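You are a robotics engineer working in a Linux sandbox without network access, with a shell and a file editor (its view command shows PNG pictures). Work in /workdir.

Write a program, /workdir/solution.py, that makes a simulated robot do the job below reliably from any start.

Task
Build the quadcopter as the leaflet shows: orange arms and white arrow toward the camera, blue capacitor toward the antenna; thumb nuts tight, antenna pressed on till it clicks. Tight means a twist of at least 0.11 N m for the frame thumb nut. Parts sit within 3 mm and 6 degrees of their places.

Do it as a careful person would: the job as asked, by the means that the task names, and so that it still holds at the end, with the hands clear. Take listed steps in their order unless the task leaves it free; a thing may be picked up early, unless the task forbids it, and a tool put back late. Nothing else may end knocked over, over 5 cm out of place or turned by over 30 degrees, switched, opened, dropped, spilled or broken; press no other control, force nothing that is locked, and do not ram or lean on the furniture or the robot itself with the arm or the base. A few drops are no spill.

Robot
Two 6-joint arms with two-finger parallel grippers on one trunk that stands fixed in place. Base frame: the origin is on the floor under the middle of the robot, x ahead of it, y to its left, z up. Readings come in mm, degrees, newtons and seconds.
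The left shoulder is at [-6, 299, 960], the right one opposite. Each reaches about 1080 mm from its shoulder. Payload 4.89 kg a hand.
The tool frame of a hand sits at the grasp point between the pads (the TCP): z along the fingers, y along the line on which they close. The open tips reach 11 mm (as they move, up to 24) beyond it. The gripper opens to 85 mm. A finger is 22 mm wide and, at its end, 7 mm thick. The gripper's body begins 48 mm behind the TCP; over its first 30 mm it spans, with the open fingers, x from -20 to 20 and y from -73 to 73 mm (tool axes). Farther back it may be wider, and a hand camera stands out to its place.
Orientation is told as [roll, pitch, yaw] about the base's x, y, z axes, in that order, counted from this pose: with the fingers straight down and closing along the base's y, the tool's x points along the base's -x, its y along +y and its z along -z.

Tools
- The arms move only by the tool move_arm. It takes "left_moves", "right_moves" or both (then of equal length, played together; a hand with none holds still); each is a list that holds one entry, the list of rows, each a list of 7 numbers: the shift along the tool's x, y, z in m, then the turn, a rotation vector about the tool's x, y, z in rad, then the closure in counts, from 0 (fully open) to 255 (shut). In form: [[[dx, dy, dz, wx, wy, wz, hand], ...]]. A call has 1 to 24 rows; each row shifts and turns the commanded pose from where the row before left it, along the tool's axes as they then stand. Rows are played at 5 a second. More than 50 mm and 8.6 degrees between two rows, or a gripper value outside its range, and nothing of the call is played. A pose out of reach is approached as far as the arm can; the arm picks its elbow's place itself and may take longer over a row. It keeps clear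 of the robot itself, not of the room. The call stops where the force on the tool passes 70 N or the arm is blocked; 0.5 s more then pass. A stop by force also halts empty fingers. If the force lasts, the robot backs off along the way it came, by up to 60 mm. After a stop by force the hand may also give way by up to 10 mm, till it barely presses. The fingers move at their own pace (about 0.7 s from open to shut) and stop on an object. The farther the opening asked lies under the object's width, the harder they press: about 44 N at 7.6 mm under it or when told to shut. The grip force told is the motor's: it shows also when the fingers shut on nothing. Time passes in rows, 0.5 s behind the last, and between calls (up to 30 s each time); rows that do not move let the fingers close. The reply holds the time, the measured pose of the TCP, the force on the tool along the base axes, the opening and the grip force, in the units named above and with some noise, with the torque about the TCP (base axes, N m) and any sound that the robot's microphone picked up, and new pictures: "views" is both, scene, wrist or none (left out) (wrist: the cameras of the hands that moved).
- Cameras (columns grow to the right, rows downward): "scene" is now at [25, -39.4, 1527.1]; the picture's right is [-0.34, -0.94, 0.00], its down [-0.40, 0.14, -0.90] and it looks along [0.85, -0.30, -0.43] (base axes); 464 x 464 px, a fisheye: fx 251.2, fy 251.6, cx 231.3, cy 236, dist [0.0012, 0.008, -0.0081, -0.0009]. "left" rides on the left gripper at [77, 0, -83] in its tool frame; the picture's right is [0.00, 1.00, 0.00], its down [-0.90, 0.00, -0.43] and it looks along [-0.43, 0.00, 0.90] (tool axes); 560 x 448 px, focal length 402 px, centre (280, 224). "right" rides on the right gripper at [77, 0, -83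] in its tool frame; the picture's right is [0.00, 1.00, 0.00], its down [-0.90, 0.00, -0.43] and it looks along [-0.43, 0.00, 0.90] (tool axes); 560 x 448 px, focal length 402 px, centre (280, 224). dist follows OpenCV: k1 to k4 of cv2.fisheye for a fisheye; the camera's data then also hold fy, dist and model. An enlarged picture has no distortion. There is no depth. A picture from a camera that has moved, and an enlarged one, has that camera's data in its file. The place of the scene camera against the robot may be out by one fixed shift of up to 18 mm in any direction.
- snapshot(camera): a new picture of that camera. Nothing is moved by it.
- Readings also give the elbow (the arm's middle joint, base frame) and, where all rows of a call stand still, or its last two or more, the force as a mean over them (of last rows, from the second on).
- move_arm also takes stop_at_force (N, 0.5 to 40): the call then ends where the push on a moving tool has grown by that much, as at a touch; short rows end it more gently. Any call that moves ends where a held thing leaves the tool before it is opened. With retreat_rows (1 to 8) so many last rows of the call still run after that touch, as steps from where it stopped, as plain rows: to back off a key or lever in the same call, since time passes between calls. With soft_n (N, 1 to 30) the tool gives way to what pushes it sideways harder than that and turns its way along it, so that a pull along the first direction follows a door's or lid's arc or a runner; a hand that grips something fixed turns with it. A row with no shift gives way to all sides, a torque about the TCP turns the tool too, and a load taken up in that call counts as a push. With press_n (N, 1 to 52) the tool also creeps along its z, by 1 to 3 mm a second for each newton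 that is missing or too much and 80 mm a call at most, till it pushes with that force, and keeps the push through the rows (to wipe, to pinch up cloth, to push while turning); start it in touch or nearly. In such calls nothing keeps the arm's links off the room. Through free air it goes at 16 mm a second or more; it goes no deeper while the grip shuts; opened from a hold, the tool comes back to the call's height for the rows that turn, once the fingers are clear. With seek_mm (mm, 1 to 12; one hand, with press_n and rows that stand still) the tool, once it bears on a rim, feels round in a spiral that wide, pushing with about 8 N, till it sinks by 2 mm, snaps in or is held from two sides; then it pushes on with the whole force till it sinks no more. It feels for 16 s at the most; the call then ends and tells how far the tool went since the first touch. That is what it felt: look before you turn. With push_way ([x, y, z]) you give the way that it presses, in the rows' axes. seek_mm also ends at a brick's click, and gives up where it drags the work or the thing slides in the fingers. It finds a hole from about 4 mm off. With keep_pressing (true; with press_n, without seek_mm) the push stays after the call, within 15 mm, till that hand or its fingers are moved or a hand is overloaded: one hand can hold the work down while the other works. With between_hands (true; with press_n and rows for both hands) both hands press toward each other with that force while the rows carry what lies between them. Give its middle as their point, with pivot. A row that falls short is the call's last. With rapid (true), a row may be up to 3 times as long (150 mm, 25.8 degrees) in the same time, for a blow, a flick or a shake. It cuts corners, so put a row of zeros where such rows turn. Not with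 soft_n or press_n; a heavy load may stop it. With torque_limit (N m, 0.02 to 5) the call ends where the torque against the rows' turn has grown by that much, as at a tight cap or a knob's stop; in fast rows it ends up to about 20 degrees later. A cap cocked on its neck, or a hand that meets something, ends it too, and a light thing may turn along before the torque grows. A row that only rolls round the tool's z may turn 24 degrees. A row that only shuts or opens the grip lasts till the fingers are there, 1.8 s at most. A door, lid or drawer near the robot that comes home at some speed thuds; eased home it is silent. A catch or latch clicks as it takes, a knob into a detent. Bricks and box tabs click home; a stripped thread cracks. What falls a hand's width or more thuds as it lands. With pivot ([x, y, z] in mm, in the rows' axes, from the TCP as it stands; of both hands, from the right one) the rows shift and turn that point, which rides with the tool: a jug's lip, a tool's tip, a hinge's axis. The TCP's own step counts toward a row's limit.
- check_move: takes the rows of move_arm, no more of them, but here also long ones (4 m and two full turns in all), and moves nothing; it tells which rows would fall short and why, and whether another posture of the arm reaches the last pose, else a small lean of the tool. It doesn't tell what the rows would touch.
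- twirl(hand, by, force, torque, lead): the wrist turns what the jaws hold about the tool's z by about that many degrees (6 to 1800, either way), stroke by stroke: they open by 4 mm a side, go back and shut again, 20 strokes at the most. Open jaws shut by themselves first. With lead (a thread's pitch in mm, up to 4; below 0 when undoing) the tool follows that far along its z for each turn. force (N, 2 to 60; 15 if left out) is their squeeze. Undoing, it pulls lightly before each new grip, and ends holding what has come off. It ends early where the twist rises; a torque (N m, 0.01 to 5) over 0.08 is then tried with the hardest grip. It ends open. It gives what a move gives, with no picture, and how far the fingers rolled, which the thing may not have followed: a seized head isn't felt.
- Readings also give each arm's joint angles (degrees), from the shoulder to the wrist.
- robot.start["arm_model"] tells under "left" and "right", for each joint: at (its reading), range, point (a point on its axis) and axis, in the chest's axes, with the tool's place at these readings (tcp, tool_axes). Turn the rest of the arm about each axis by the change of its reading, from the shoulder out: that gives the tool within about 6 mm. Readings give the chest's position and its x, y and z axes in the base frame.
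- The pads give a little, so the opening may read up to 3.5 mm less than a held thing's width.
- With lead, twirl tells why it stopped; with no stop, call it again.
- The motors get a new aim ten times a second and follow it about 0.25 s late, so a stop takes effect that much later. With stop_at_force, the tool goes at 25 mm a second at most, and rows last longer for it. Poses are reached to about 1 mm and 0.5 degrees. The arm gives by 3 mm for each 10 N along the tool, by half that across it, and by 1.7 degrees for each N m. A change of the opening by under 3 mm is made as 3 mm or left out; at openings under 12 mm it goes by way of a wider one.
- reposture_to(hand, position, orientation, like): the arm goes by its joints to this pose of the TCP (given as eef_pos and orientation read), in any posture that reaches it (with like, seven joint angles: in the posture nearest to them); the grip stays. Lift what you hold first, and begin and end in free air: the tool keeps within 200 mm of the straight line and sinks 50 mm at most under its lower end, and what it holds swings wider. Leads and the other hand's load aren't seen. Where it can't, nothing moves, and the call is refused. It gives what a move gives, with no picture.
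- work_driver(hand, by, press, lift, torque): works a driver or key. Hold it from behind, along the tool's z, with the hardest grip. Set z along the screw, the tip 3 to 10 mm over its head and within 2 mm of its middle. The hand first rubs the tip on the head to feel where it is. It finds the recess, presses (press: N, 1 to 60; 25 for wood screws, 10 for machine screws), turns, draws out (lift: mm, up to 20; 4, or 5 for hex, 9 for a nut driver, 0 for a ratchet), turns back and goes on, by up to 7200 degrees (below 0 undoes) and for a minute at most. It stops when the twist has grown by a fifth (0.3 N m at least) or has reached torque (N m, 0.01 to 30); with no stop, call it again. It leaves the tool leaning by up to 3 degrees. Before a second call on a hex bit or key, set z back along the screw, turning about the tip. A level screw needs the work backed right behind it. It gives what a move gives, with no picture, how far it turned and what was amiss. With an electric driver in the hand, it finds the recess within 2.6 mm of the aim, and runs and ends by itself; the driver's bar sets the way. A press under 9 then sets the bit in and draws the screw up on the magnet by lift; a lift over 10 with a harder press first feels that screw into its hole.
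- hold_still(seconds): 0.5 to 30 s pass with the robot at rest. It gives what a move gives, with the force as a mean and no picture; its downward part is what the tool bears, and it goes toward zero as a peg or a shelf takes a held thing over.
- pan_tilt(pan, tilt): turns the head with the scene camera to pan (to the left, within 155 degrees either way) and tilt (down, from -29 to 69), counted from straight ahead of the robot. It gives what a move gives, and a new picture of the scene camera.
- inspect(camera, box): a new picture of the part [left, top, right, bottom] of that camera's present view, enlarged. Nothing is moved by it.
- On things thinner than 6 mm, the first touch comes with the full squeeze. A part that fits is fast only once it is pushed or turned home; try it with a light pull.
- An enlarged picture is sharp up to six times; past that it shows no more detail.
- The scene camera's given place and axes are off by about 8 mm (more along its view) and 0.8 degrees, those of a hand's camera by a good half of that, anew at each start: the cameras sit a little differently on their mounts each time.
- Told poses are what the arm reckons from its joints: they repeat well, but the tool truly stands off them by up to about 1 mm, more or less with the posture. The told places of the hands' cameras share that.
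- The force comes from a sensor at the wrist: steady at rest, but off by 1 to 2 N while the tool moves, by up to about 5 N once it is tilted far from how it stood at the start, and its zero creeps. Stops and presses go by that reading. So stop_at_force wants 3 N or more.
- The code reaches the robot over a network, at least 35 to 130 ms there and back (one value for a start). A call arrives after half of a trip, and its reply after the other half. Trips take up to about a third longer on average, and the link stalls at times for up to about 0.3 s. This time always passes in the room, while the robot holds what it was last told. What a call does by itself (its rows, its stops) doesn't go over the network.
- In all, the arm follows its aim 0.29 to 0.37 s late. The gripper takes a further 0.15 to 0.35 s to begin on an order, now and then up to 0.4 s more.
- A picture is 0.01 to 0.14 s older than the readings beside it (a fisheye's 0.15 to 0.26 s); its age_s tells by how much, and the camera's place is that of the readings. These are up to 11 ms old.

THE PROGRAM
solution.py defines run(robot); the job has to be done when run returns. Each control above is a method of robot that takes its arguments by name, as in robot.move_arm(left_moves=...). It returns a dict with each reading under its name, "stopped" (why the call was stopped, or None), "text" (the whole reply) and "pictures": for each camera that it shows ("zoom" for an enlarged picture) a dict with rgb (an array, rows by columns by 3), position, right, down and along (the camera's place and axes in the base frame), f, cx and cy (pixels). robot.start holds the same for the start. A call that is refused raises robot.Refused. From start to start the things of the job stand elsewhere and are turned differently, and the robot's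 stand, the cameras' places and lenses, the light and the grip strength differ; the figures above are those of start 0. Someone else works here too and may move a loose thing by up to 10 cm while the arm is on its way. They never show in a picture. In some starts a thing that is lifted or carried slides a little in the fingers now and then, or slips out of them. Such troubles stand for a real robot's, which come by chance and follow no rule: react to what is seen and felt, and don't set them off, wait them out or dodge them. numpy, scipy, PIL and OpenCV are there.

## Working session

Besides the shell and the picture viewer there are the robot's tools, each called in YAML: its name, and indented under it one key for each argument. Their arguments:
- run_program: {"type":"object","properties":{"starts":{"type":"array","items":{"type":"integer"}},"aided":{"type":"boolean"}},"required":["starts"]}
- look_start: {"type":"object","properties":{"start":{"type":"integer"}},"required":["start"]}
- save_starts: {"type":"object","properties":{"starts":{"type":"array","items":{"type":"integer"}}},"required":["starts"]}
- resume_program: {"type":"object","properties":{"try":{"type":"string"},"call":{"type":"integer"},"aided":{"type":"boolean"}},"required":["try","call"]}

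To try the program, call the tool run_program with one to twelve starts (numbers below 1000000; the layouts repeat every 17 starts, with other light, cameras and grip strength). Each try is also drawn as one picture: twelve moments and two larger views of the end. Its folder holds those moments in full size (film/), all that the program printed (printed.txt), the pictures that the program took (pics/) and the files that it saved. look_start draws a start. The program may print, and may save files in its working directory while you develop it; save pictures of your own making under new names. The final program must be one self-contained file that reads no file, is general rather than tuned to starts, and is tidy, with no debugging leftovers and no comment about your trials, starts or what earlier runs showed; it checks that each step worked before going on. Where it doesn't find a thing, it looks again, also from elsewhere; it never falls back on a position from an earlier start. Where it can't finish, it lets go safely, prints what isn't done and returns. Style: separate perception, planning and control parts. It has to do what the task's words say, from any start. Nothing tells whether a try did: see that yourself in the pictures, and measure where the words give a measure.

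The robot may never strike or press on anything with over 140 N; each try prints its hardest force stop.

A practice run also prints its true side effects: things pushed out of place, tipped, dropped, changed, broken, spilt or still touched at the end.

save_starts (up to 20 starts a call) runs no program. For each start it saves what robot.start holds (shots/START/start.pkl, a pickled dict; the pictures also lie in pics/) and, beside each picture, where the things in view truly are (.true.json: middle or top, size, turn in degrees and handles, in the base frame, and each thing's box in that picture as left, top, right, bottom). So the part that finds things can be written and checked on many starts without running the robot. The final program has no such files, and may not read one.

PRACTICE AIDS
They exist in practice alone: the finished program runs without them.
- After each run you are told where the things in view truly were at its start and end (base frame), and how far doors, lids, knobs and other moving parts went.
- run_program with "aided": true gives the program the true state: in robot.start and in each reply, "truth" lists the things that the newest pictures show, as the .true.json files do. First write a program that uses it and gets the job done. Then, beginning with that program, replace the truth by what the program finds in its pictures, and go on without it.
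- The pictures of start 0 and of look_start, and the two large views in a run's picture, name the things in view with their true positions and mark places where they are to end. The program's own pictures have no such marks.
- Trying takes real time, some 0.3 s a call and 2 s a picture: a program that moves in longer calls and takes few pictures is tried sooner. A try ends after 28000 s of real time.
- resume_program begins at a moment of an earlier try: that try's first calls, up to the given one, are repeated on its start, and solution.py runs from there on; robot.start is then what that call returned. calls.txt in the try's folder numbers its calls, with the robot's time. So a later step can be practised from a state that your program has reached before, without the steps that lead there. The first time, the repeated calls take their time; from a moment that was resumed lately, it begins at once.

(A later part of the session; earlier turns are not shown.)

```bash
cd /workdir && cat src/f_planning.py
```

```text
class Relief:
    """The heights of what stands on the bench, on a grid of 1 mm. Hands and parts come down from above."""

    CORNER = np.array([350.0, -1150.0])
    SIZE = np.array([1100, 1850])

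    def __init__(self, bodies):
        self.heights = np.full(self.SIZE, TABLE_Z, np.float32)
        for body in bodies:
            points = place(body.pose, body.shape.skin)
            np.maximum.at(self.heights, self.cells(points), points[:, 2].astype(np.float32))
        self.widened = {}

    def cells(self, points):
        cells = np.clip(np.rint(points[..., :2] - self.CORNER).astype(int), 0, self.SIZE - 1)
        return cells[..., 0], cells[..., 1]

    def widened_by(self, margin):
        if margin not in self.widened:
            outline = cv2.MORPH_ELLIPSE if margin < 7 else cv2.MORPH_RECT
            self.widened[margin] = cv2.dilate(self.heights, cv2.getStructuringElement(outline, (2 * margin + 1,) * 2))
        return self.widened[margin]

    def height(self, points, margin):
        """The top of whatever lies within the margin of each point, seen from above."""
        return self.widened_by(margin)[self.cells(points)]

    def gap(self, frames, points, margin):
        """For each frame, how far these points of it stay above everything."""
        world = place_all(frames, points)
        return (world[..., 2] - self.height(world, margin)).min(1)

    def room(self, points, above):
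        """How far each point is, seen from above, from anything that is higher than that."""
        return cv2.distanceTransform(np.uint8(self.widened_by(2) <= above), cv2.DIST_L2, 5)[self.cells(points)]


@lru_cache(maxsize=None)
def hand_skin(width, play):
    """Points on the pads as they close on this width from play mm a side, and on the rest of the hand."""
    pieces = hand_pieces(min(width + 2 * play, FULLY_OPEN), width)
    return (thinned(np.vstack([piece.surface(3.0) for piece in pieces[:2]]), 2.5),
            thinned(np.vstack([piece.surface(12.0) for piece in pieces[2:]]), 12.0))


def swept_hand():
    """Points on the hand with its fingers at any opening."""
    return np.vstack(hand_skin(0, FULLY_OPEN))


GRIP_PLAYS = {5.0: 0.0, 2.5: 1.0}     # how far the pads stand off a part before they close, and the cost of each
RELEASE_PLAY = 2.5
LIFT = 70.0
WRIST_RADIUS = 55
TAKING_SLANT, LEAVING_SLANT = 62, 77
SETTLING = 3.0                        # how far a part that is being righted may sink once it is let go
RELAY_COST = 2.0


def slants(tools):
    """How far the hand leans from straight down."""
    return np.degrees(np.arccos(np.clip(-tools[:, 2, 2], -1, 1)))


def tool_costs(kinematics, relief, tools, width, play, steepest=TAKING_SLANT):
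    """What it costs for the hand to come down to each of these poses; infinite where it cannot."""
    pads, rest = hand_skin(width, play)
    costs = np.full(len(tools), np.inf)
    uneven = np.abs(tools[:, 2, 1])     # one pad higher than the other
    free = np.flatnonzero((slants(tools) < steepest) & (uneven < 0.6) & kinematics.may_reach(tools))
    free = free[relief.gap(tools[free], pads[::12], 2) > 0.5]
    gaps = relief.gap(tools[free], pads, 2)
    free, gaps = free[gaps > 0.5], gaps[gaps > 0.5]
    if len(free):
        angles, reached = kinematics.solve(tools[free])
        reached &= kinematics.reaches(shift(z=LIFT) @ tools[free]) & (relief.gap(tools[free], rest, 9) > 2)
        wrist = kinematics.chain(angles)[1][:, 3:5]
        reached &= (wrist[..., 2] - relief.height(wrist, WRIST_RADIUS) > WRIST_RADIUS).all(1)
        strain = (angles[:, 5] / 170) ** 2 * 0.6 + np.maximum(40 - angles[:, kinematics.ELBOW], 0) / 25
        squeeze = np.maximum(1.5 - gaps, 0) + 1.2 * (relief.gap(tools[free], pads, 4) < 0.5)
        costs[free] = np.where(reached, strain + squeeze + slants(tools[free]) / 24 + 4 * uneven[free], np.inf)
    return costs


def wariness(mishaps, tools):
    """An extra cost for tool poses like those at which things have gone wrong; infinite after several mishaps."""
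    scale = np.array([0.63, 0.63, 0.63, 15.0])
    costs = sum(5 * np.exp(-(((tools - mishap)[:, :3] / scale) ** 2).sum((1, 2))) for mishap in mishaps)
    return np.where(costs > 11, np.inf, costs)


@lru_cache(maxsize=None)
def grips_at(kind, number, leaving):
    """The grips with which a part can be taken from, or left on, a bare floor in the rest with this number."""
    usable, poses = set(), kind.rests[number] @ kind.turns
    for grip in kind.all_grips:
        tools = poses @ grip.tool
        tools = tools[(slants(tools) < (LEAVING_SLANT if leaving else TAKING_SLANT)) & (np.abs(tools[:, 2, 1]) < 0.1)]
        points = np.vstack(hand_skin(grip.width, RELEASE_PLAY)) if len(tools) else UP[None]
        if ((tools[:, 2, :3] @ points.T).min(1) + tools[:, 2, 3] + leaving * SETTLING > 0.5).any():
            usable.add(grip)
    return usable


class Stances:
    """For each of some poses of a part and each of some grips: the cheapest way for a hand to stand there,
    with the part's pose turned so that the grip applies, and the play of the pads."""

    def __init__(self, hand, relief, kind, poses, grip_list, plays, steepest):
        self.grips = grip_list
        turned_poses = np.reshape(poses, (-1, 1, 4, 4)) @ kind.turns
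        costs = np.full((len(turned_poses), len(grip_list), len(kind.turns), len(plays)), np.inf)
        for width, (n, (play, extra)) in itertools.product({g.width for g in grip_list}, enumerate(plays.items())):
            chosen = [k for k, grip in enumerate(grip_list) if grip.width == width]
            tools = turned_poses[:, None] @ np.array([grip_list[k].tool for k in chosen])[:, None]
            flat = tools.reshape(-1, 4, 4)
            flat = tool_costs(hand.kinematics, relief, flat, width, play, steepest) + wariness(hand.mishaps, flat)
            costs[..., n][:, chosen] = flat.reshape(tools.shape[:3]) + extra
        costs = costs.reshape(*costs.shape[:2], len(kind.turns) * len(plays))
        turn_index, play_index = np.divmod(costs.argmin(2), len(plays))
        self.costs = costs.min(2)
        self.poses = turned_poses[np.arange(len(turned_poses))[:, None], turn_index]
        self.plays = np.array(list(plays))[play_index]

    def ranked_grips(self):
        """The grips that can be used at the first pose, the cheapest first."""
        totals = self.costs[0] + [grip.cost for grip in self.grips]
        return [self.grips[k] for k in np.argsort(totals) if np.isfinite(totals[k])]


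@dataclass
class Transfer:
    """One hand brings a part from start to goal without letting go. The grip applies to both poses."""
    cost: float
    hand: object
    part: Part
    grip: Grip
    play: float
    start: np.ndarray
    goal: np.ndarray
    final: bool = False     # whether the goal is the part's seat


@dataclass
class Drag:
    """One hand presses its shut fingertips on a part that it cannot grip, and draws it along the bench."""
    cost: float
    hand: object
    part: Part
    tool: np.ndarray
    way: np.ndarray


class Planner:
    """Plans the moves of one part, among the other things as they now lie. A thorough plan tries all grips."""

    def __init__(self, bench, part, thorough=False, ignoring=()):
        self.bench, self.part, self.kind, self.thorough = bench, part, part.kind, thorough
        self.relief, self.own = Relief(bench.bodies(but=[part, *ignoring])), Relief([part])
        cover = Relief(bench.bodies(but=[part, *ignoring, *bench.fixtures])).heights
        covered = np.uint8((self.own.heights > TABLE_Z) & (cover > self.own.heights + 1))
        self.buried = cv2.morphologyEx(covered, cv2.MORPH_OPEN, np.ones((6, 6), np.uint8)).any()    # by more than pins
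        self.usable_grips = lru_cache(lambda hand: self.taking(
            hand, part.pose, self.kind.all_grips if thorough else self.kind.grips).ranked_grips())

    def taking(self, hand, poses, grip_list):
        return Stances(hand, self.relief, self.kind, poses, grip_list, GRIP_PLAYS, TAKING_SLANT)

    def leaving(self, hand, poses, grip_list):
        return Stances(hand, self.relief, self.kind, poses, grip_list, {RELEASE_PLAY: 0.0}, LEAVING_SLANT)

    def transfer(self, hand, taking, leaving, extra=0.0):
        """The cheapest transfer to any of the poses of leaving, each of which may have an extra cost."""
        totals = taking.costs + leaving.costs + [grip.cost for grip in taking.grips] + np.reshape(extra, (-1, 1))
        if self.buried or not np.isfinite(totals).any():
            return None
        i, k = np.unravel_index(totals.argmin(), totals.shape)
        return Transfer(totals[i, k], hand, self.part, taking.grips[k], taking.plays[0, k], taking.poses[0, k],
                        leaving.poses[i, k])

    def direct(self, hand, goal, grip_list):
        return self.transfer(hand, self.taking(hand, self.part.pose, grip_list), self.leaving(hand, goal, grip_list))

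    def free_spots(self, hands, rest):
        """Places where the part can rest in this way on a flat floor, away from the drone and within easy reach
        of these hands, the best first. Each is a set of poses with different headings, with a cost."""
        others = self.bench.bodies(but=[self.part]) + [Body(FINISHED_DRONE, self.bench.site)]
        relief = Relief(others)
        grid = np.mgrid[500:1100:15, -800:400:15].reshape(2, -1).T.astype(float)
        reach = np.max([np.linalg.norm(grid - hand.kinematics.base[:2], axis=1) for hand in hands], axis=0)
        room = np.minimum(relief.room(grid, TABLE_Z + TRAY_FLOOR + 1), inset(self.bench.outline, grid) - 15)
        costs = (np.maximum(reach - 800, 0) / 60 + np.linalg.norm(grid - self.part.centre[:2], axis=1) / 400
                 + np.maximum(35 - room, 0) / 20 + np.maximum(110 - inset(self.bench.outline, grid), 0) / 50)
        spins = ROUND if not self.kind.round else ROUND[::2] if 45 < lean(rest) < 135 else ROUND[:1]
        headings = np.array(spins) @ shift(*-place(rest, self.kind.centre)[:2]) @ rest
        for k in (k for k in np.argsort(costs) if room[k] > 10):
            floor = self.bench.floor(grid[k])
            poses = shift(*grid[k], floor) @ headings
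            points = place_all(poses, self.kind.rough_skin)
            free = (relief.height(points, 6).max(1) < floor + 1) & (inset(self.bench.outline, points).min(1) > 15)
            if free.any():
                yield poses[free], costs[k]

    def resting_place(self, hand, grip):
        """A free spot for the part, which the hand already holds with this grip."""
        for rest in self.kind.rests:
            for poses, _ in itertools.islice(self.free_spots([hand], rest), 100):
                leaving = self.leaving(hand, raised(poses, SETTLING), [grip])
                if np.isfinite(leaving.costs).any():
                    return leaving.poses[leaving.costs.argmin(), 0]
        return None

    def aside(self, hand, number, helpers=(), onward=lambda poses: 0.0):
        """The cheapest transfer to a free spot, where the part is left in the rest with this number, or as it now
        lies if the number is None. Onward gives the cost of going on from poses there."""
        rest = self.kind.grounded(self.part.pose) if number is None else self.kind.rests[number]
        grip_list = [] if self.buried else self.usable_grips(hand)
        if self.thorough and number is not None:
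            grip_list = [grip for grip in grip_list if grip in grips_at(self.kind, number, True)]
        if not grip_list:
            return None
        taking, found = self.taking(hand, self.part.pose, grip_list[:10]), []
        for poses, cost in itertools.islice(self.free_spots([hand, *helpers], rest), 60):
            leaving = self.leaving(hand, raised(poses, SETTLING * self.thorough), taking.grips)
            if np.isfinite(leaving.costs).any():
                found.append(self.transfer(hand, taking, leaving, cost + onward(poses)))
            if sum(map(bool, found)) >= (4 if self.thorough else 8):
                break
        return cheapest(found)

    def relay(self, fitter, helper, number, grip_list, extra=0.0):
        """The cheapest transfer to a spot where the fitting hand can take the part with one of these grips."""
        def onward(poses):
            return (self.taking(fitter, poses, grip_list).costs + extra).min(1) + RELAY_COST

        return cheapest([self.aside(fitter, number, (), onward), self.aside(helper, number, [fitter], onward)])

    def righting(self, fitter, helper):
        """The cheapest transfer that lays a fallen part so that it can be turned toward upright from there."""
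        levels = [round(lean(rest) / 90) for rest in self.kind.rests]
        for level in (1, 2):
            nearer = [grips_at(self.kind, n, True) for n in range(len(levels)) if levels[n] == level - 1]
            found = []
            for number in (n for n in range(len(levels)) if levels[n] == level):
                shared = grips_at(self.kind, number, False) & set().union(*nearer)
                shared = sorted((grip for grip in self.kind.all_grips if grip in shared), key=lambda grip: grip.cost)[:12]
                found.append(shared and self.relay(fitter, helper, number, shared))
            if any(found):
                return cheapest(found)
        return None

    def toward(self, fitter, helper, goal):
        """The next transfer on the part's way to its seat: straight there, to a spot where the fitting hand can
        get a better grip on it, or, if it has fallen, to a spot where it can be righted."""
        fitting = [grip for grip in self.kind.grips if grip.fits]
        direct = self.direct(fitter, goal, fitting)
        seat_grips = self.leaving(fitter, goal, fitting).ranked_grips()[:10]
        if direct:
            direct.final = True
        if not seat_grips or direct and direct.cost < RELAY_COST + 1.5:
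            return direct
        seating = self.leaving(fitter, goal, seat_grips).costs + [grip.cost for grip in seat_grips]
        transfer = cheapest([direct, self.relay(fitter, helper, 0, seat_grips, seating)])
        if transfer or not self.thorough or lean(self.kind.turned_like(self.part.pose, np.eye(4))) < 20:
            return transfer
        return self.righting(fitter, helper)

    def pressing(self, hand):
        """Tool poses that set the shut fingertips on top of the part, with their costs, the cheapest first."""
        turns = np.array([spin @ turn("y", tilt) @ FINGERS_DOWN for spin in ROUND[::2] for tilt in (0, 20, -20, 40)])
        spots = thinned(place(self.part.pose, self.kind.rough_skin) * (1, 1, 0), 6.0)
        tools = np.vstack([shift(*spot) @ turns @ shift(z=-fingertip(0)) for spot in spots])
        tools[:, 2, 3] -= self.own.gap(tools, hand_skin(0, 0)[0], 0)
        tips = place_all(tools, fingertip(0) * UP[None])[:, 0]
        costs = tool_costs(hand.kinematics, self.relief, raised(tools, 1), 0, 0) + wariness(hand.mishaps, tools)
        costs += np.linalg.norm((tips - self.part.centre)[:, :2], axis=1) / 15 + (tips[:, 2] - TABLE_Z) / 10
        costs += np.maximum(tips[:, 2] - self.own.height(tips, 0), 0) / 2
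        best = np.argsort(costs)[:30]
        return tools[best], costs[best]

    def drag(self, hand):
        """The cheapest drag that brings the part to a freer place without catching on anything."""
        points, options = place(self.part.pose, thinned(self.kind.skin, 2.0)), []
        tools, costs = self.pressing(hand)
        for way in (length * spin[:3, 0] for spin in ROUND for length in (15, 30, 45)):
            path = points + np.linspace(0, 1, 6)[:, None, None] * way
            caught = (self.relief.height(path, 0) > path[..., 2] + 1.5).mean(1)
            crowded = np.mean([self.relief.height(path[-1], margin) > TABLE_Z + TRAY_FLOOR + 1 for margin in (4, 15)])
            if caught.max() < caught[0] + 0.02 and inset(self.bench.outline, path[-1]).min() > 20:
                passing = [tool_costs(hand.kinematics, self.relief, shift(*way * share + UP) @ tools, 0, 0)
                           for share in (0.5, 1)]
                totals = costs + np.max(passing, 0) + 20 * (crowded + 3 * caught[-1]) + np.linalg.norm(way) / 60
                options.append(Drag(totals.min(), hand, self.part, tools[totals.argmin()], way))
        return cheapest(option for option in options if np.isfinite(option.cost))


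def cheapest(moves):
    return min(filter(None, moves), key=lambda move: move.cost, default=None)


def clearing(bench, hands, parts):
    """The cheapest move that takes one of these parts to a free spot: upright if it can, else in another rest or as
    it lies, else by dragging it."""
    def any_of(planners, numbers):
        return cheapest(planner.aside(hand, number) for planner in planners for hand in hands
                        for number in [*range(len(planner.kind.rests)), None][numbers])

    plain, thorough = ([Planner(bench, part, option) for part in parts] for option in (False, True))
    return (any_of(plain, np.s_[:1]) or any_of(thorough, np.s_[:1]) or any_of(thorough, np.s_[1:-1])
            or any_of(thorough, np.s_[-1:]) or cheapest(planner.drag(hand) for planner in plain for hand in hands))


def on_site(bench):
    """The loose parts that lie where the finished drone needs the room."""
    relief = Relief([Body(FINISHED_DRONE, bench.site)])
    return [part for part in bench.loose if part.kind is not BOTTOM_PLATE
            and relief.height(place(part.pose, part.kind.rough_skin), 6).max() > TABLE_Z + 1]


def next_move(bench, fitter, helper, kind, seat):
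    """The next move on the way to fitting a part of this kind; what is in the way is moved first."""
    goal, strays, hands = bench.site @ seat, on_site(bench), (fitter, helper)
    parts = [part for part in strays if part.kind is kind] or bench.of_kind(kind)
    move = clearing(bench, hands, [part for part in strays if part not in parts])
    for thorough, margin in ((False, 170), (True, 60)):
        move = move or cheapest(Planner(bench, part, thorough).toward(fitter, helper, goal) for part in parts)
        for part, other in itertools.product(parts, bench.loose):
            if not move and other is not part and (part.near(other, margin) or part.at(goal).near(other, margin)):
                if Planner(bench, part, thorough, [other]).toward(fitter, helper, goal):
                    move = clearing(bench, hands, [other])
    return move or clearing(bench, hands, parts)


def building_sites(bench, plate, kinematics):
    """Poses for the bottom plate at which the whole drone has room and is in easy reach, the best first."""
    outline = thinned(FINISHED_DRONE.rough_skin * (1, 1, 0), 12.0)
    seats = np.array([seat[:3, 3] for _, seat in LEAFLET_STEPS])
    grid = np.mgrid[600:1000:10, -450:0:10].reshape(2, -1).T
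    poses = np.array([plate.pose] + [shift(x, y, TABLE_Z) @ spin for x, y in grid for spin in ROUND])
    reach = np.linalg.norm(place_all(poses, seats)[..., :2] - kinematics.base[:2], axis=2).max(1)
    points = place_all(poses, outline)
    room = np.minimum(Relief(bench.fixtures).room(points, TABLE_Z + 1), inset(bench.outline, points)).min(1)
    blocked = Relief([part for part in bench.loose if part is not plate]).room(points, TABLE_Z + 1).min(1)
    costs = np.maximum(reach - 740, 0) / 40 + np.maximum(30 - room, 0) / 6 + np.clip(25 - blocked, 0, 20) / 6
    costs += np.abs((heading(poses) - heading(plate.pose) + 180) % 360 - 180) / 180
    costs[0] -= 1.0
    return [poses[k] for k in np.argsort(costs) if room[k] > 6]


def rises(relief, tools, points, lowest=TABLE_Z):
    """How far each tool pose has to be raised for these points of the tool to be well clear of everything."""
    world = place_all(np.asarray(tools), points)
    return np.maximum((np.maximum(relief.height(world, 20) + 14, lowest) - world[..., 2]).max(1), 0)


def crossing(kinematics, relief, start, goal, points, lowest):
    """Waypoints that take these points of the tool straight up, across and straight down, with a rest at each
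    corner so that it is not cut."""
    route, poses = [start, *kinematics.route(start, goal)], [start]
    for a, b in zip(route, route[1:]):
        count = int(max(distance(a, b) / 36, angle_between(a, b) / 7.9)) + 1
        poses += [blend(a, b, (k + 1) / count) for k in range(count)]
    levels = np.array([frame[2, 3] for frame in poses])
    lifts = rises(relief, poses, points, lowest)
    heights = np.maximum(ndimage.maximum_filter1d((levels + lifts) * (lifts > 0), 3), levels)
    heights = np.minimum(np.maximum.accumulate(heights), np.maximum.accumulate(heights[::-1])[::-1])
    poses = [raised(frame, lift) for frame, lift in zip(poses, heights - levels)]
    return poses[:1] * 2 * bool(lifts[:2].any()) + poses[1:] + [poses[-1], goal] * bool(lifts[-2:].any())


def vantage(kinematics, relief, tool, points, aside=0.0):
    """A clear pose at or over this one; if the arm can, so far to one side that it sees from another angle."""
    options = [tool @ shift(y=y) for y in (aside, -aside, 0)]
    lifts = rises(relief, options, points)
    options = [raised(option, lift) for option, lift in zip(options, lifts)]
    return options[int(np.argmin(lifts + (0, 0, 40) + 1000 * ~kinematics.reaches(options)))]


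def viewpoint(kinematics, relief, target, span, yaw, tilt):
    """A tool pose from which the camera looks at the target over this span, tilted from straight down.
    The hand leans toward its shoulder as far as it must to get there; None if it cannot."""
    outward = unit((target - kinematics.base) * (1, 1, 0))
    camera = turn("z", yaw) @ turn("y", CAMERA_TILT - tilt) @ FINGERS_DOWN @ pose(rotation=CAMERA_MOUNT[:3, :3])
    tools = [pose(target, from_vector(np.radians(angle) * np.cross(outward, UP))) @ camera @ shift(z=-span)
             @ inverse(CAMERA_MOUNT) for angle in (0, 8, 16, 24, 32)]
    usable = kinematics.reaches(tools) & (rises(relief, tools, swept_hand()) == 0)
    return tools[int(usable.argmax())] if usable.any() else None
```

```bash
cd /workdir && cat src/a_geometry.py src/b_shapes.py
```

```text
"""Builds the quadcopter of the leaflet with a two-armed robot.

The right hand does all the fitting; the left hand passes over the parts that the right cannot reach.
Lengths are in mm, angles in degrees, poses are 4 x 4 matrices in the robot's base frame.

Sections: geometry, shapes of the parts, perception, planning, control, the job.
"""
import itertools
from collections import Counter
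from dataclasses import dataclass, field, replace
from functools import cached_property, lru_cache

import cv2
import numpy as np
from scipy import ndimage
from scipy.linalg import block_diag
from scipy.spatial import ConvexHull
from scipy.spatial.transform import Rotation


class Trouble(Exception):
    """A step did not go as planned; it may be tried again."""


class Impasse(Exception):
    """The job cannot be taken any further."""


# ======================================================================================================
# Geometry
# ======================================================================================================

UP = np.array([0.0, 0.0, 1.0])
FINGERS_DOWN = np.diag([-1.0, 1.0, -1.0, 1.0])


def pose(position=(0, 0, 0), rotation=None):
    result = np.eye(4)
    result[:3, 3] = position
    if rotation is not None:
        result[:3, :3] = rotation
    return result


def shift(x=0.0, y=0.0, z=0.0):
    return pose((x, y, z))


def raised(frame, height):
    return shift(z=height) @ frame


def turn(axis, degrees):
    """A turn about the axis named 'x', 'y' or 'z'."""
    i, j = {"x": (1, 2), "y": (2, 0), "z": (0, 1)}[axis]
    cos, sin = np.cos(np.radians(degrees)), np.sin(np.radians(degrees))
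    result = np.eye(4)
    result[i, i], result[i, j], result[j, i], result[j, j] = cos, -sin, sin, cos
    return result


def spun(frame, point, degrees):
    """The frame, turned about the upright line through one of its points."""
    pivot = shift(*place(frame, point))
    return pivot @ turn("z", degrees) @ inverse(pivot) @ frame


def from_vector(radians):
    return Rotation.from_rotvec(radians).as_matrix()


def to_vector(rotation):
    return Rotation.from_matrix(rotation[:3, :3]).as_rotvec()


def inverse(frame):
    return pose(-frame[:3, :3].T @ frame[:3, 3], frame[:3, :3].T)


def place(frame, points):
    """Points given in a frame, expressed in that frame's parent."""
    return np.asarray(points, float) @ frame[:3, :3].T + frame[:3, 3]


def place_all(frames, points):
    return points @ frames[:, :3, :3].transpose(0, 2, 1) + frames[:, None, :3, 3]


def unit(vectors):
    return vectors / np.maximum(np.linalg.norm(vectors, axis=-1, keepdims=True), 1e-12)


def heading(frame):
    return np.degrees(np.arctan2(frame[..., 1, 0], frame[..., 0, 0]))


def lean(frame):
    """The angle between the frame's z axis and straight up."""
    return np.degrees(np.arccos(np.clip(frame[2, 2], -1, 1)))


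def distance(a, b):
    return float(np.linalg.norm(a[:3, 3] - b[:3, 3]))


def angle_between(a, b):
    return float(np.degrees(np.linalg.norm(to_vector(a[:3, :3].T @ b[:3, :3]))))


def blend(a, b, share):
    """The pose that lies this share of the way from a to b."""
    rotation = a[:3, :3] @ from_vector(share * to_vector(a[:3, :3].T @ b[:3, :3]))
    return pose(a[:3, 3] + share * (b[:3, 3] - a[:3, 3]), rotation)


def aligning(source, target):
    """The smallest rotation that takes one direction to another."""
    axis = np.cross(source, target)
    return from_vector(unit(axis) * np.arctan2(np.linalg.norm(axis), source @ target))


def levelled(frame):
    """The frame, tipped by the least that sets its z axis straight up."""
    return pose(frame[:3, 3], aligning(frame[:3, 2], UP) @ frame[:3, :3])


# ======================================================================================================
# Shapes: every thing is a set of convex, coloured pieces
# ======================================================================================================

TABLE_Z = 740.0
TRAY_FLOOR = 4.0
CORNERS = [(1, 1), (1, -1), (-1, -1), (-1, 1)]
STUDS = [(32.0 * a, 21.0 * b) for a, b in CORNERS]
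STACK_PINS = [(15.25 * a, 15.25 * b) for a, b in CORNERS]
CAMERA_PINS = [(62.0, 11.5), (62.0, -11.5)]
SOCKET = (-82.0, 0.0)
MOTOR = (105.0, 0.0)
STUD_TOP = 55.0
PEG_SPACING = 15.0


class Piece:
    """A convex solid of one colour. Holes are convex outlines that run through it along z."""

    def __init__(self, vertices, colour, holes=(), traced=True):
        self.vertices = np.asarray(vertices, float)
        self.colour = colour
        self.holes = [np.asarray(hole, float) for hole in holes]
        self.traced = traced and colour != "metal"
        hull = ConvexHull(self.vertices)
        self.triangles = self.vertices[hull.simplices]
        self.planes = np.unique(hull.equations.round(5), axis=0)
        self.hole_planes = [ConvexHull(hole).equations for hole in self.holes]
        self.low, self.high = self.vertices.min(0), self.vertices.max(0)
        self.centre = (self.low + self.high) / 2
        self.radius = np.linalg.norm(self.vertices - self.centre, axis=1).max()

    def moved(self, frame, traced=True):
        """The piece at another pose, which has to be upright if the piece has holes."""
        holes = [place(frame, at_height(hole, 0))[:, :2] for hole in self.holes]
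        return Piece(place(frame, self.vertices), self.colour, holes, self.traced and traced)

    def entry(self, origin, rays):
        """How far along each unit ray the piece is met; infinite where it is missed."""
        result = np.full(len(rays), np.inf)
        offset = self.centre - origin
        near = np.flatnonzero((rays @ offset) ** 2 >= offset @ offset - self.radius ** 2)
        if not len(near):
            return result
        rays = rays[near]
        slope = rays @ self.planes[:, :3].T
        slope[np.abs(slope) < 1e-9] = 1e-9
        reach = -(self.planes[:, :3] @ origin + self.planes[:, 3]) / slope
        enters = np.where(slope < 0, reach, -np.inf).max(1)
        hit = (enters < np.where(slope > 0, reach, np.inf).min(1)) & (enters > 0)
        for planes in self.hole_planes:
            through = hit.copy()
            for z in (self.low[2], self.high[2]):
                spot = origin[:2] + rays[:, :2] * ((z - origin[2]) / (rays[:, 2:] + 1e-12))
                through &= (spot @ planes[:, :2].T + planes[:, 2]).max(1) < 0
            hit &= ~through
        result[near[hit]] = enters[hit]
        return result

    def surface(self, spacing):
        """Points spread over the piece's faces."""
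        points = [self.vertices]
        for a, b, c in self.triangles:
            steps = int(max(np.linalg.norm(b - a), np.linalg.norm(c - a), np.linalg.norm(c - b)) / spacing) + 1
            u, v = np.mgrid[:steps + 1, :steps + 1].reshape(2, -1) / steps
            inside = u + v <= 1 + 1e-9
            points.append(a + u[inside, None] * (b - a) + v[inside, None] * (c - a))
        return thinned(np.vstack(points), spacing * 0.7)


def thinned(points, spacing):
    cells = (points / spacing).round().astype(np.int64) @ (1, 1 << 20, 1 << 40)
    return points[np.unique(cells, return_index=True)[1]]


def circle(diameter, at=(0, 0), sides=20, start=0.0):
    angles = np.radians(start + np.arange(sides) * 360 / sides)
    return np.asarray(at) + diameter / 2 * np.c_[np.cos(angles), np.sin(angles)]


def rectangle(x0, x1, y0, y1):
    return np.array([(x0, y0), (x1, y0), (x1, y1), (x0, y1)], float)


def mirrored(upper_half):
    """A counter-clockwise outline from its corners with y > 0, listed from front to back."""
    upper_half = np.asarray(upper_half, float)
    return np.vstack([upper_half, upper_half[::-1] * (1, -1)])


def rounded(outline, cut):
    """The outline with each corner bent round, from that far before it to that far behind it."""
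    points = []
    cuts = np.broadcast_to(cut, len(outline))
    for before, corner, after, size in zip(np.roll(outline, 1, 0), outline, np.roll(outline, -1, 0), cuts):
        a, b = corner + size * unit(before - corner), corner + size * unit(after - corner)
        points += [(1 - t) ** 2 * a + 2 * t * (1 - t) * corner + t ** 2 * b for t in (0, 1 / 3, 2 / 3, 1)]
    return np.array(points)


def at_height(outline, z):
    return np.c_[outline, np.full(len(outline), float(z))]


def slab(outline, z0, z1, colour, holes=(), traced=True):
    return Piece(np.vstack([at_height(outline, z0), at_height(outline, z1)]), colour, holes, traced)


def box(x0, x1, y0, y1, z0, z1, colour, traced=True):
    return slab(rectangle(x0, x1, min(y0, y1), max(y0, y1)), z0, z1, colour, traced=traced)


def turned(profile, colour, at=(0, 0), traced=True):
    """A round piece from its (diameter, height) pairs."""
    return Piece(np.vstack([at_height(circle(d, at), z) for d, z in profile]), colour, traced=traced)


def bore(diameter, z, at=(0, 0)):
    """The dark mouth of a deep hole in a face at height z."""
    return turned([(diameter, z - 0.02), (diameter, z + 0.02)], "bore", at)


def arrow(tail, neck, tip, shaft, head, z, colour):
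    return [box(tail, neck, -shaft / 2, shaft / 2, z, z + 0.15, colour),
            slab(np.array([(neck, -head / 2), (tip, 0), (neck, head / 2)]), z, z + 0.15, colour)]


def bottom_plate_pieces():
    outline = rounded(mirrored([(78, 17.95), (40, 28.9), (-40, 28.9), (-92.9, 9.95)]), 6.9)
    windows = [rounded(rectangle(-8.1, 8.1, -9.1, 9.1), 4.2), rounded(rectangle(-68.1, -49.9, -5.1, 5.1), 4.2)]
    pieces = [slab(outline, 8.8, 10.8, "black", windows)] + arrow(49, 56, 63.1, 3.4, 9.9, 11.1, "orange")
    for x, y in STUDS:
        peg = (x - np.sign(x) * PEG_SPACING / 2 ** 0.5, y - np.sign(y) * PEG_SPACING / 2 ** 0.5)
        pieces += [turned([(14, 0), (14, 8.8)], "black", (x, y), traced=False),
                   turned([(4, 11), (4, 43.2)], "metal", (x, y)),
                   turned([(4.06, 43.2), (4.06, STUD_TOP - 1.2), (1.9, STUD_TOP)], "steel", (x, y)),
                   turned([(4, 11), (4, 14.3), (2, 15.6)], "metal", peg)]
    pieces += [turned([(3.6, 11), (3.6, 21.5), (1.6, 23)], "metal", at) for at in CAMERA_PINS]
    return pieces + [turned([(14, 0), (14, 8.8)], "black", (-80, 0), traced=False),
                     slab(circle(11, SOCKET, 6, 30), 11.1, 14.8, "gold"),
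                     turned([(6, 14.8), (6, 21.8), (4.6, 22.8)], "gold", SOCKET)]


def motor_arm_pieces(colour):
    root = rounded(mirrored([(34.1, 5.45), (10, 6.35), (-20.35, 6.35)]), [0.1, 5, 4.4, 4.4, 5, 0.1])
    sleeve = [at_height(rectangle(34.1, 61.9, -6.15, 6.15), z) for z in (0.25, 6.95)]
    return [slab(root, 0.25, 4.75, "black", [circle(4.55), circle(4.55, (-PEG_SPACING, 0))]),
            box(20, 34.1, -3.3, 3.3, 4.75, 7, "black"),
            Piece(np.vstack(sleeve + [at_height(rectangle(34.7, 61.3, -5.55, 5.55), 7.7)]), colour),
            slab(rectangle(61.9, 80.9, -5.65, 5.65), 0.25, 4.75, "black"), box(61.9, 92, -3.3, 3.3, 4.75, 7, "black"),
            slab(np.vstack([[(80.9, 5.65), (80.9, -5.65)], circle(28.7, MOTOR)]), 0.25, 4.75, "black"),
            turned([(18, -11), (27.5, -1), (27.5, 0.25)], colour, MOTOR, traced=False),
            turned([(27.8, 4.75), (27.8, 20.4), (26, 21.1)], "black", MOTOR),
            turned([(25, 21.1), (24, 21.6)], "metal", MOTOR), turned([(5, 21.6), (5, 38)], "metal", MOTOR)]


def clamp_plate_pieces():
    holes = [circle(4.45, at) for at in STUDS] + [circle(16.2)]
    pieces = [slab(rounded(rectangle(-40.9, 40.9, -28.9, 28.9), 8.8), 0.2, 2.3, "black", holes)]
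    for at in STACK_PINS:
        pieces += [slab(circle(5.9, at, 6), 2.5, 5.5, "steel"),
                   turned([(3, 5.5), (3, 22.5), (1.4, 24)], "metal", at)]
    return pieces


def grommets(colour):
    pieces = []
    for at in STACK_PINS:
        pieces += [turned([(6.5, 0), (7.25, 1.2), (7.25, 3.2)], colour, at, traced=False),
                   turned([(7.25, 4.9), (7.25, 6.9), (6.5, 8)], colour, at), bore(3.8, 8, at)]
    return pieces


def speed_controller_pieces():
    can = turned([(8.7, 0), (9.7, 0.6), (9.7, 14.7), (8.7, 15.3)], "blue")
    return grommets("purple") + [
        slab(rounded(rectangle(-20.9, 20.9, -20.9, 20.9), 3.8), 3.3, 4.9, "green"),
        box(-10.4, 10.4, -16.9, 16.9, 4.9, 7.9, "red"), box(-11, 11, -17, 17, 0.2, 3.3, "black", traced=False),
        box(-11.5, 11.5, 17.5, 20.9, 4.9, 5, "metal"), box(-11.5, 11.5, -20.9, -17.5, 4.9, 5, "metal"),
        box(-23, -19, -2.5, 2.5, 4.9, 6, "metal"), can.moved(shift(-38.2, 0, 5.1) @ turn("y", 90))]


def flight_controller_pieces():
    return grommets("yellow") + arrow(2, 10, 18, 3.9, 11.2, 4.95, "white") + [
        slab(rounded(rectangle(-19.45, 19.45, -19.45, 19.45), 4), 3.3, 4.95, "blue"),
        box(-10, 0, -5, 5, 4.95, 6, "black"), box(-17, -11.8, -8.2, 8.2, 4.95, 5.5, "metal"),
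        box(-6, 6, 14, 18.9, 4.95, 7.85, "white"), box(-4.4, 4.4, -19.3, -12.3, 4.95, 8, "metal"),
        box(-11, 11, -15, 15, 0.2, 3.3, "black", traced=False)]


def nose_camera_pieces():
    lens = turned([(13.5, -1), (16, 4), (16, 8.6), (12, 11.3)], "black")
    pieces = [box(-9.9, 7.6, -16, 16, 0, 4.8, "crimson"), box(-8.9, 4.8, -9.4, 9.4, 4.8, 24.6, "black"),
              lens.moved(shift(6, 0, 16.3) @ turn("y", 75))]
    for side in (1, -1):
        pieces += [slab(rounded(rectangle(-10, 6.9, *sorted((9.4 * side, 16 * side))), 1.2), 4.8, 24, "crimson"),
                   bore(4.3, 24, (0, 11.6 * side))]
    return pieces


def standoff_pieces():
    return [turned([(10.2, 0), (11, 0.5), (11, 27.5), (10.2, 28)], "red")]


def top_plate_pieces():
    outline = rounded(mirrored([(67.9, 16.9), (40, 28.9), (-40, 28.9), (-67.9, 16.9)]), 6.8)
    holes = [circle(4.45, at) for at in STUDS]
    holes += [rounded(rectangle(-10.9, 10.9, y - 1.6, y + 1.6), 1.2) for y in (22.5, -22.5)]
    holes += [rounded(rectangle(x - 4.55, x + 4.55, -8.05, 8.05), 3.2) for x in (56.4, -56.4)]
    return [slab(outline, 0.2, 2.3, "black", holes), box(-45.8, 45.8, -9.9, 9.9, 2.5, 3.75, "grey")]


def nut_pieces():
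    return [turned([(13, 0), (13, 2.8)], "gold"), turned([(17.9, 2.8), (17.9, 11.9)], "gold"),
            bore(4.15, 11.9), bore(4.15, 0)]


def antenna_pieces():
    return [turned([(12.5, 0), (12.5, 10.7)], "gold"), turned([(12, 10.7), (12, 18), (6, 20)], "black"),
            turned([(5.1, 20), (5.1, 53)], "black"),
            turned([(6.3, 53), (17.7, 57.4), (17.7, 69.9), (14.6, 72)], "red")]


def tray_pieces(length, ribs, pegs=()):
    """A tray whose x axis points away from the robot, with its label at the near side."""
    a, b, rim = 112, length / 2, 10.5
    pieces = [slab(rounded(rectangle(-a, a, -b, b), 8), 0, TRAY_FLOOR, "tray"),
              box(-104, -94, -46, 46, TRAY_FLOOR, TRAY_FLOOR + 0.2, "metal")]
    pieces += [box(4 - a, a - 4, side * (b - 3.5), side * b, TRAY_FLOOR, rim, "tray") for side in (1, -1)]
    pieces += [box(x, x + 3.5, 4 - b, b - 4, TRAY_FLOOR, rim, "tray") for x in (-a, a - 3.5)]
    pieces += [box(x - p, x + p, y - q, y + q, TRAY_FLOOR, top, "tray") for x, y, p, q, top in ribs]
    return pieces + [turned([(4, TRAY_FLOOR), (4, 16)], "tray", at) for at in pegs]


def leaflet_pieces():
    """The standing leaflet, with its origin in the middle of its lower front edge."""
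    return [Piece([(x, y, z) for y in (210, -210) for x, z in ((0, 0), (120, 265), (193, 0))], "white")]


FINGER_WIDTH = 22.0
FULLY_OPEN = 85.2


def fingertip(opening):
    """How far the fingers' ends lie beyond the TCP."""
    return float(np.interp(opening, [0, 11, 18.5, 32.5, 45, 58.5, 72.5, 85.2],
                           [24.3, 24.6, 24.5, 23.6, 21.9, 19.6, 15.7, 11.1]))


def hand_pieces(opening, closing_to=None):
    """The gripper in its tool frame: two pads, their links, and the housings of the drive and the camera.
    With closing_to, the pads fill the room that they sweep."""
    half, edge = opening / 2, FINGER_WIDTH / 2
    closing_to = opening if closing_to is None else closing_to
    pads, links = [], []
    for side in (1, -1):
        def level(x, inner, outer, z):
            return [(a * x, side * y, z) for a in (1, -1) for y in (inner, outer)]
        tip, root = fingertip(closing_to), fingertip(opening) - 37
        pads.append(Piece(level(edge, closing_to / 2, half + 7, tip) + level(edge, closing_to / 2, half + 14, root),
                          "hand"))
        links.append(Piece(level(14, half + 2, half + 17, root) + level(20, half + 2, half + 31, root - 22)
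                           + level(20, 5, half / 2 + 52, -78), "hand"))
    return pads + links + [box(-38, 38, -44, 44, -150, -62, "hand"), box(38, 105, -28, 28, -125, -62, "hand"),
                           turned([(125, -300), (125, -140)], "hand")]
```

```bash
cd /workdir && cat src/bb_kinds.py src/e_kinematics.py
```

```text
class Shape:
    """Pieces that belong together."""

    def __init__(self, pieces):
        self.pieces = pieces
        self.vertices = np.vstack([piece.vertices for piece in pieces])
        self.low, self.high = self.vertices.min(0), self.vertices.max(0)
        self.centre = (self.low + self.high) / 2
        self.radius = np.linalg.norm(self.vertices - self.centre, axis=1).max()

    @cached_property
    def skin(self):
        return thinned(np.vstack([piece.surface(1.2) for piece in self.pieces]), 0.8)

    @cached_property
    def rough_skin(self):
        return thinned(self.skin, 4.0)


@dataclass(eq=False)
class Body:
    """A shape at a pose."""
    shape: Shape
    pose: np.ndarray

    @property
    def pieces(self):
        return self.shape.pieces

    @property
    def centre(self):
        return place(self.pose, self.shape.centre)

    def at(self, new_pose):
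        return Body(self.shape, new_pose)

    def vertices(self):
        return place(self.pose, self.shape.vertices)

    def crossed_by(self, origin, rays):
        """Whether any of the unit rays, given in the body's frame, comes near it."""
        offset = self.shape.centre - origin
        return bool(((rays @ offset) ** 2 >= offset @ offset - self.shape.radius ** 2).any())


# ======================================================================================================
# The kit: how each part is gripped, how it may lie, and where it goes
# ======================================================================================================

@dataclass(eq=False)
class Grip:
    tool: np.ndarray    # the tool's pose in the part's frame
    width: float
    cost: float
    fits: bool          # whether the part can be fitted with it, or only moved
    plunge: float       # how much farther the fingers go down if they meet nothing


def grips(width, spots, tilts=(0, 15, 30), sides=(0, 180), frame=np.eye(4), fits=True, deepest=np.inf):
    """Grips that close along the y axis of a frame on the part. Each spot is the x and z of the fingertips and
    a cost. The hand may lean by the tilts in the plane of its pads, with its camera on either side.
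    Thin parts need all the depth there is: beside them the fingers feel their way down to the deepest z."""
    found = []
    for (x, z, cost), side, tilt in itertools.product(spots, sides, sorted({*tilts, *(-t for t in tilts)})):
        tips = frame @ shift(x, 0, z + 6 * np.sin(np.radians(abs(tilt)))) @ turn("z", side)
        tool = tips @ turn("y", tilt) @ FINGERS_DOWN @ shift(z=-fingertip(width))
        found.append(Grip(tool, width, cost + (tilt < 0) * 0.3 + (side != 0) * 0.7, fits, max(z - deepest, 0)))
    return found


def improvised_grips(shape, frame):
    """Grips from above in a frame on the shape, closing along its y axis on two spots that face each other.
    The shape is mapped in the plane of the pads: how far each side of it stands out, in cells of 1 mm."""
    def under_pads(half_width, lowest, highest):
        size = highest - lowest + 1
        return np.roll(ndimage.maximum_filter(sides, (1, 2 * half_width + 1, size)), -lowest - size // 2, 2)

    points = place(inverse(frame), shape.skin)
    corner = points.min(0) - (12, 0, 12)
    cells = np.rint(points - corner).astype(int)[:, ::2]
    sides = np.full((2, *cells.max(0) + (13, 64)), -1e3)
    for side, sign in zip(sides, (1, -1)):
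        np.maximum.at(side, tuple(cells.T), sign * points[:, 1])
    outer, thickness, found = under_pads(12, -1, 62), under_pads(2, -2, 2).sum(0), []
    middle = place(inverse(frame), shape.centre) - corner
    for depth, cost in ((1, 3), (3, 1.2), (5, 0.4), (9, 0)):
        firm = (outer - under_pads(9, depth, 18) < 0.35).all(0) & (outer.sum(0) > 1.5) & (outer.sum(0) < 72)
        for x, z in np.argwhere(firm & ~np.roll(firm, -1, 1)):
            if (x - round(middle[0])) % 7 or cells[:, 1].max() - z > 62:
                continue
            width = outer[:, x, z].sum()
            contact = (thickness[max(x - 9, 0):x + 10, z + depth:z + 19] > width - 0.7).sum()
            tips = frame @ shift(corner[0] + x, (outer[0, x, z] - outer[1, x, z]) / 2, corner[2] + z)
            if contact:
                total = cost + min(25 / contact, 2) + abs(x - middle[0]) / 25 + 1.5 * (width < 6)
                found += [Grip(tips @ spin @ FINGERS_DOWN @ shift(z=-fingertip(width)), round(width), total, False,
                               3 * (depth < 5)) for spin in HALF_TURNS]
    return found


class Kind(Shape):
    """A kind of part. Turns are the moves that leave it looking and fitting the same; rests are the ways in which
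    it can be laid on a flat floor, the proper one first; slide is how far it goes down over its pins; perch is how
    high above the floor it may be expected, for parts that lie on ribs or on other parts; foot is the point about
    which it may rock as it lies."""

    def __init__(self, name, pieces, key_colour, grip_list=(), slide=0.0, turns=(np.eye(4),), rests=(np.eye(4),),
                 perch=0.0, foot=None):
        super().__init__(pieces)
        self.name, self.key_colour, self.grips = name, key_colour, grip_list
        self.slide, self.perch, self.foot = slide, perch, foot
        self.turns = np.array(turns)
        self.rests = [self.grounded(rest) for rest in rests]
        self.round = len(turns) > 2
        self.key = Shape([piece for piece in pieces if piece.colour == key_colour and piece.traced])

    @cached_property
    def all_grips(self):
        """The usual grips, and those that serve when the part has fallen or lies in a tight place."""
        closings = [np.eye(4)] if self.round else [turn("z", angle) for angle in (0, 90, 45, -45)]
        frames = [closing @ turn("y", angle) for closing in closings for angle in range(0, 360, 15)]
        frames += [SIDES[0] @ turn("y", angle) for angle in range(0, 15 if self.round else 360, 15)]
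        return self.grips + [grip for frame in frames for grip in improvised_grips(self, frame)]

    def grounded(self, frame):
        """The pose with this orientation at which the part just touches a floor at height 0."""
        return pose((0, 0, -(self.vertices @ frame[2, :3]).min()), frame[:3, :3])

    def turned_like(self, frame, model):
        """Of the poses that look the same as this one, the one that is nearest to the model."""
        options = frame @ self.turns
        return options[np.einsum("nij,ij->n", options[:, :3, :3], model[:3, :3]).argmax()]

    def alike(self, a, b, apart, turned_by):
        """Whether two poses differ by less than so many mm and degrees."""
        a = self.turned_like(a, b)
        angle = lean(inverse(b) @ a) if self.round else angle_between(a, b)
        return np.linalg.norm(place(a, self.centre) - place(b, self.centre)) < apart and angle < turned_by


HALF_TURNS = [np.eye(4), turn("z", 180)]
ROUND = [turn("z", angle) for angle in range(0, 360, 15)]
SIDES = [turn("x", 90), turn("x", -90)]
CROSSWISE, UPSIDE_DOWN = turn("z", 90), turn("y", 180)
# A flat part is turned over by standing it on its edge, leaning so that it tips the right way up.
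FLAT_RESTS = [np.eye(4), turn("y", 75), turn("y", -75), UPSIDE_DOWN]
SHALLOW, STEEP = (0, 10, 20, 30), (0, 15, 30, 45)
BOARD_SPOTS = [(x, z, abs(x) / 6 + cost) for x in (0, 7, -7) for z, cost in ((1, 0), (3.2, 1))]
PLATE_SPOTS = [(x, z, abs(x) / 15 + cost) for x in (0, 12, -12, 25, -25) for z, cost in ((-3, 0), (0.9, 1), (3.2, 3))]


def motor_arm(colour):
    held = grips(12.4, [(48, -3, 0), (48, 0.8, 0.8)]) + grips(12, [(72, -2, 2.5), (24, 0.8, 2.5)])
    for spin in ROUND[::2]:
        held += grips(28, [(0, 11, 3)], STEEP, [0], shift(*MOTOR) @ spin, fits=False)
    return Kind(f"{colour} motor arm", motor_arm_pieces(colour), colour, held, slide=44, foot=(*MOTOR, -11),
                rests=[turn("y", -5.4), np.eye(4), *(turn("y", -3.7) @ side for side in SIDES)])


BOTTOM_PLATE = Kind("bottom plate", bottom_plate_pieces(), "black", grips(58, [(0, 4, 0), (0, 7, 1)], STEEP))
ORANGE_ARM, TEAL_ARM = motor_arm("orange"), motor_arm("teal")
CLAMP_PLATE = Kind("clamp plate", clamp_plate_pieces(), "black",
                   grips(33.5, [(13, 9, 0)], STEEP) + grips(33.5, [(13, 9, 0)], STEEP, frame=CROSSWISE, fits=False),
                   slide=39, turns=HALF_TURNS, rests=FLAT_RESTS, perch=9)
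SPEED_CONTROLLER = Kind("speed controller", speed_controller_pieces(), "red",
                        grips(42, BOARD_SPOTS, SHALLOW, deepest=-2), slide=18.5, rests=FLAT_RESTS)
FLIGHT_CONTROLLER = Kind("flight controller", flight_controller_pieces(), "blue",
                         grips(39, BOARD_SPOTS, SHALLOW, deepest=-2)
                         + grips(39, BOARD_SPOTS, SHALLOW, frame=CROSSWISE, fits=False, deepest=-2),
                         slide=10.5, rests=FLAT_RESTS)
NOSE_CAMERA = Kind("nose camera", nose_camera_pieces(), "crimson",
                   grips(32, [(-1.5, 6, 0), (-1.5, 11, 0.4), (3, 11, 1)], STEEP)
                   + grips(28.5, [(0, 6, 2)], STEEP, frame=shift(4.2) @ CROSSWISE, fits=False),
                   slide=12, rests=[np.eye(4), turn("y", -90), *SIDES, UPSIDE_DOWN])
STANDOFF = Kind("standoff", standoff_pieces(), "red",
                grips(10.5, [(0, 13, 0), (0, 19, 0.8), (5, 15, 1), (-5, 15, 1)], STEEP, [0]), slide=36.5,
                turns=ROUND + [shift(z=28) @ turn("x", 180) @ spin for spin in ROUND], rests=[np.eye(4), turn("y", 90)])
TOP_PLATE = Kind("top plate", top_plate_pieces(), "black", grips(58, PLATE_SPOTS, SHALLOW, [0], deepest=-5),
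                 slide=8.5, turns=HALF_TURNS, rests=FLAT_RESTS, perch=9)
NUT = Kind("thumb nut", nut_pieces(), "gold",
           grips(17, [(0, 3, 0)], [0], [0])
           + grips(17, [(x, z, 0.1 + abs(x) / 6 + (z - 3) / 3) for x in (0, 4, -4, 7.5, -7.5) for z in (3, 6)],
                   (0, 12, 24, 36), [0], fits=False),
           slide=6, turns=ROUND, rests=[np.eye(4), turn("y", 90), UPSIDE_DOWN])
ANTENNA = Kind("antenna", antenna_pieces(), "red",
               grips(17.6, [(0, 53, 0)], (0, 15), [0])
               + grips(17.6, [(0, 53, 0), (2, 54, 0.5), (-2, 54, 0.5)], (30, 45), [0], fits=False),
               slide=8, turns=ROUND, rests=[np.eye(4), turn("y", 87.5)])

ARM_TRAY = Kind("arm tray", tray_pieces(270, [(x, -4.5, 14, 3.5, 15) for x in (-67.5, -17.5, 32.5, 82.5)]), "tray")
PLATE_TRAY = Kind("plate tray", tray_pieces(280, [(56, y, 17.5, 3.5, 13) for y in (14, -24.5)]
                                            + [(x, -106, 3.5, 20, 13) for x in (-30, 40)],
                                            [(-25.5, y) for y in (107.5, 61, 14.5, -31)]), "tray")
LEAFLET = Kind("leaflet", leaflet_pieces(), "white")

# The steps of the leaflet: each part with its seat in the bottom plate's frame.
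LEAFLET_STEPS = [
    *[(ORANGE_ARM if x > 0 else TEAL_ARM, shift(x, y, 11) @ turn("z", np.sign(y) * (45 if x > 0 else 135)))
      for x, y in STUDS],
    (CLAMP_PLATE, shift(z=16)),
    (SPEED_CONTROLLER, shift(z=21.5)),
    (FLIGHT_CONTROLLER, shift(z=29.5)),
    (NOSE_CAMERA, shift(CAMERA_PINS[0][0], 0, 11)),
    *[(STANDOFF, shift(x, y, 18.5)) for x, y in STUDS],
    (TOP_PLATE, shift(z=46.5)),
    *[(NUT, shift(*STUDS[corner], 49)) for corner in (0, 2, 1, 3)],
    (ANTENNA, shift(*SOCKET, 15)),
]
KIT = Counter([BOTTOM_PLATE] + [kind for kind, _ in LEAFLET_STEPS])
FINISHED_DRONE = Shape(BOTTOM_PLATE.pieces + [p.moved(seat) for kind, seat in LEAFLET_STEPS for p in kind.pieces])


# ======================================================================================================
# Planning
# ======================================================================================================

class Kinematics:
    """One arm as a chain of six joints, the last of which rolls the tool about its z axis."""

    ELBOW, WRIST = 2, 4
    SPAN = 920.0    # from the base to the wrist's centre, at most

    def __init__(self, model, chest):
        self.used = [i for i, (low, high) in enumerate(model["range"]) if high > low]
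        self.rest = np.array(model["at"])[self.used]
        self.limits = np.array(model["range"])[self.used] + (4, -4)
        self.limits[self.ELBOW, 0] = 24     # short of the stretched arm
        self.limits[self.WRIST, 1] = 138    # short of the hand meeting the forearm
        self.points = place(chest, np.array(model["point"])[self.used])
        self.axes = unit(np.array(model["axis"])[self.used] @ chest[:3, :3].T)
        self.tool = chest @ pose(model["tcp"], np.array(model["tool_axes"]).T)
        self.base = self.points[0]
        self.wrist = place(inverse(self.tool), self.points[4:5]) * UP

    def chain(self, angles):
        """For rows of joint angles: the tool's poses, and each joint's point and axis."""
        frames, points, axes = np.tile(np.eye(4), (len(angles), 1, 1)), [], []
        for point, axis, change in zip(self.points, self.axes, np.radians(angles - self.rest).T):
            points.append(frames[:, :3, :3] @ point + frames[:, :3, 3])
            axes.append(frames[:, :3, :3] @ axis)
            step = np.tile(np.eye(4), (len(angles), 1, 1))
            step[:, :3, :3] = from_vector(change[:, None] * axis)
            step[:, :3, 3] = point - step[:, :3, :3] @ point
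            frames = frames @ step
        return frames @ self.tool, np.stack(points, 1), np.stack(axes, 1)

    def solve(self, targets):
        """The joint angles for each tool pose, and whether the arm reaches it with room to spare."""
        targets = np.asarray(targets).reshape(-1, 4, 4)
        angles = np.tile(self.rest, (len(targets), 1))
        for _ in range(14):
            tools, points, axes = self.chain(angles)
            along = tools[:, None, :3, 2]
            miss = np.c_[targets[:, :3, 3] - tools[:, :3, 3], 300 * (targets[:, :3, 2] - tools[:, :3, 2])]
            effect = np.concatenate([np.cross(axes, tools[:, None, :3, 3] - points), 300 * np.cross(axes, along)], 2)
            step = np.linalg.solve(effect @ effect.transpose(0, 2, 1) + 30 * np.eye(6), effect @ miss[..., None])
            step = np.degrees(step[..., 0])
            angles += step / np.maximum(np.abs(step).max(1, keepdims=True) / 25, 1)
            angles[:, :5] = np.clip(angles[:, :5], *self.limits[:5].T)
        across = np.cross(tools[:, :3, 0], targets[:, :3, 0])
        roll = np.arctan2((across * axes[:, 5]).sum(1), (tools[:, :3, 0] * targets[:, :3, 0]).sum(1))
        angles[:, 5] = (angles[:, 5] + np.degrees(roll) + 180) % 360 - 180
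        return angles, (np.linalg.norm(miss, axis=1) < 1) & (np.abs(angles[:, 5]) < self.limits[5, 1])

    def reaches(self, targets):
        return self.solve(targets)[1]

    def may_reach(self, targets):
        """A quick test that lets through all that the arm reaches: is the wrist near enough?"""
        return np.linalg.norm(place_all(targets, self.wrist)[:, 0] - self.base, axis=1) < self.SPAN

    def route(self, start, goal):
        """Poses along the straight line from start to goal, turning the way that the joints allow."""
        first, last = self.solve([start, goal])[0]
        shares = np.linspace(0, 1, int(np.abs(last - first).max() / 30) + 2)[1:-1, None]
        rotations = self.chain(first + shares * (last - first))[0][:, :3, :3] if len(shares) else []
        positions = start[:3, 3] + shares * (goal[:3, 3] - start[:3, 3])
        return [pose(position, rotation) for position, rotation in zip(positions, rotations)] + [goal]
```

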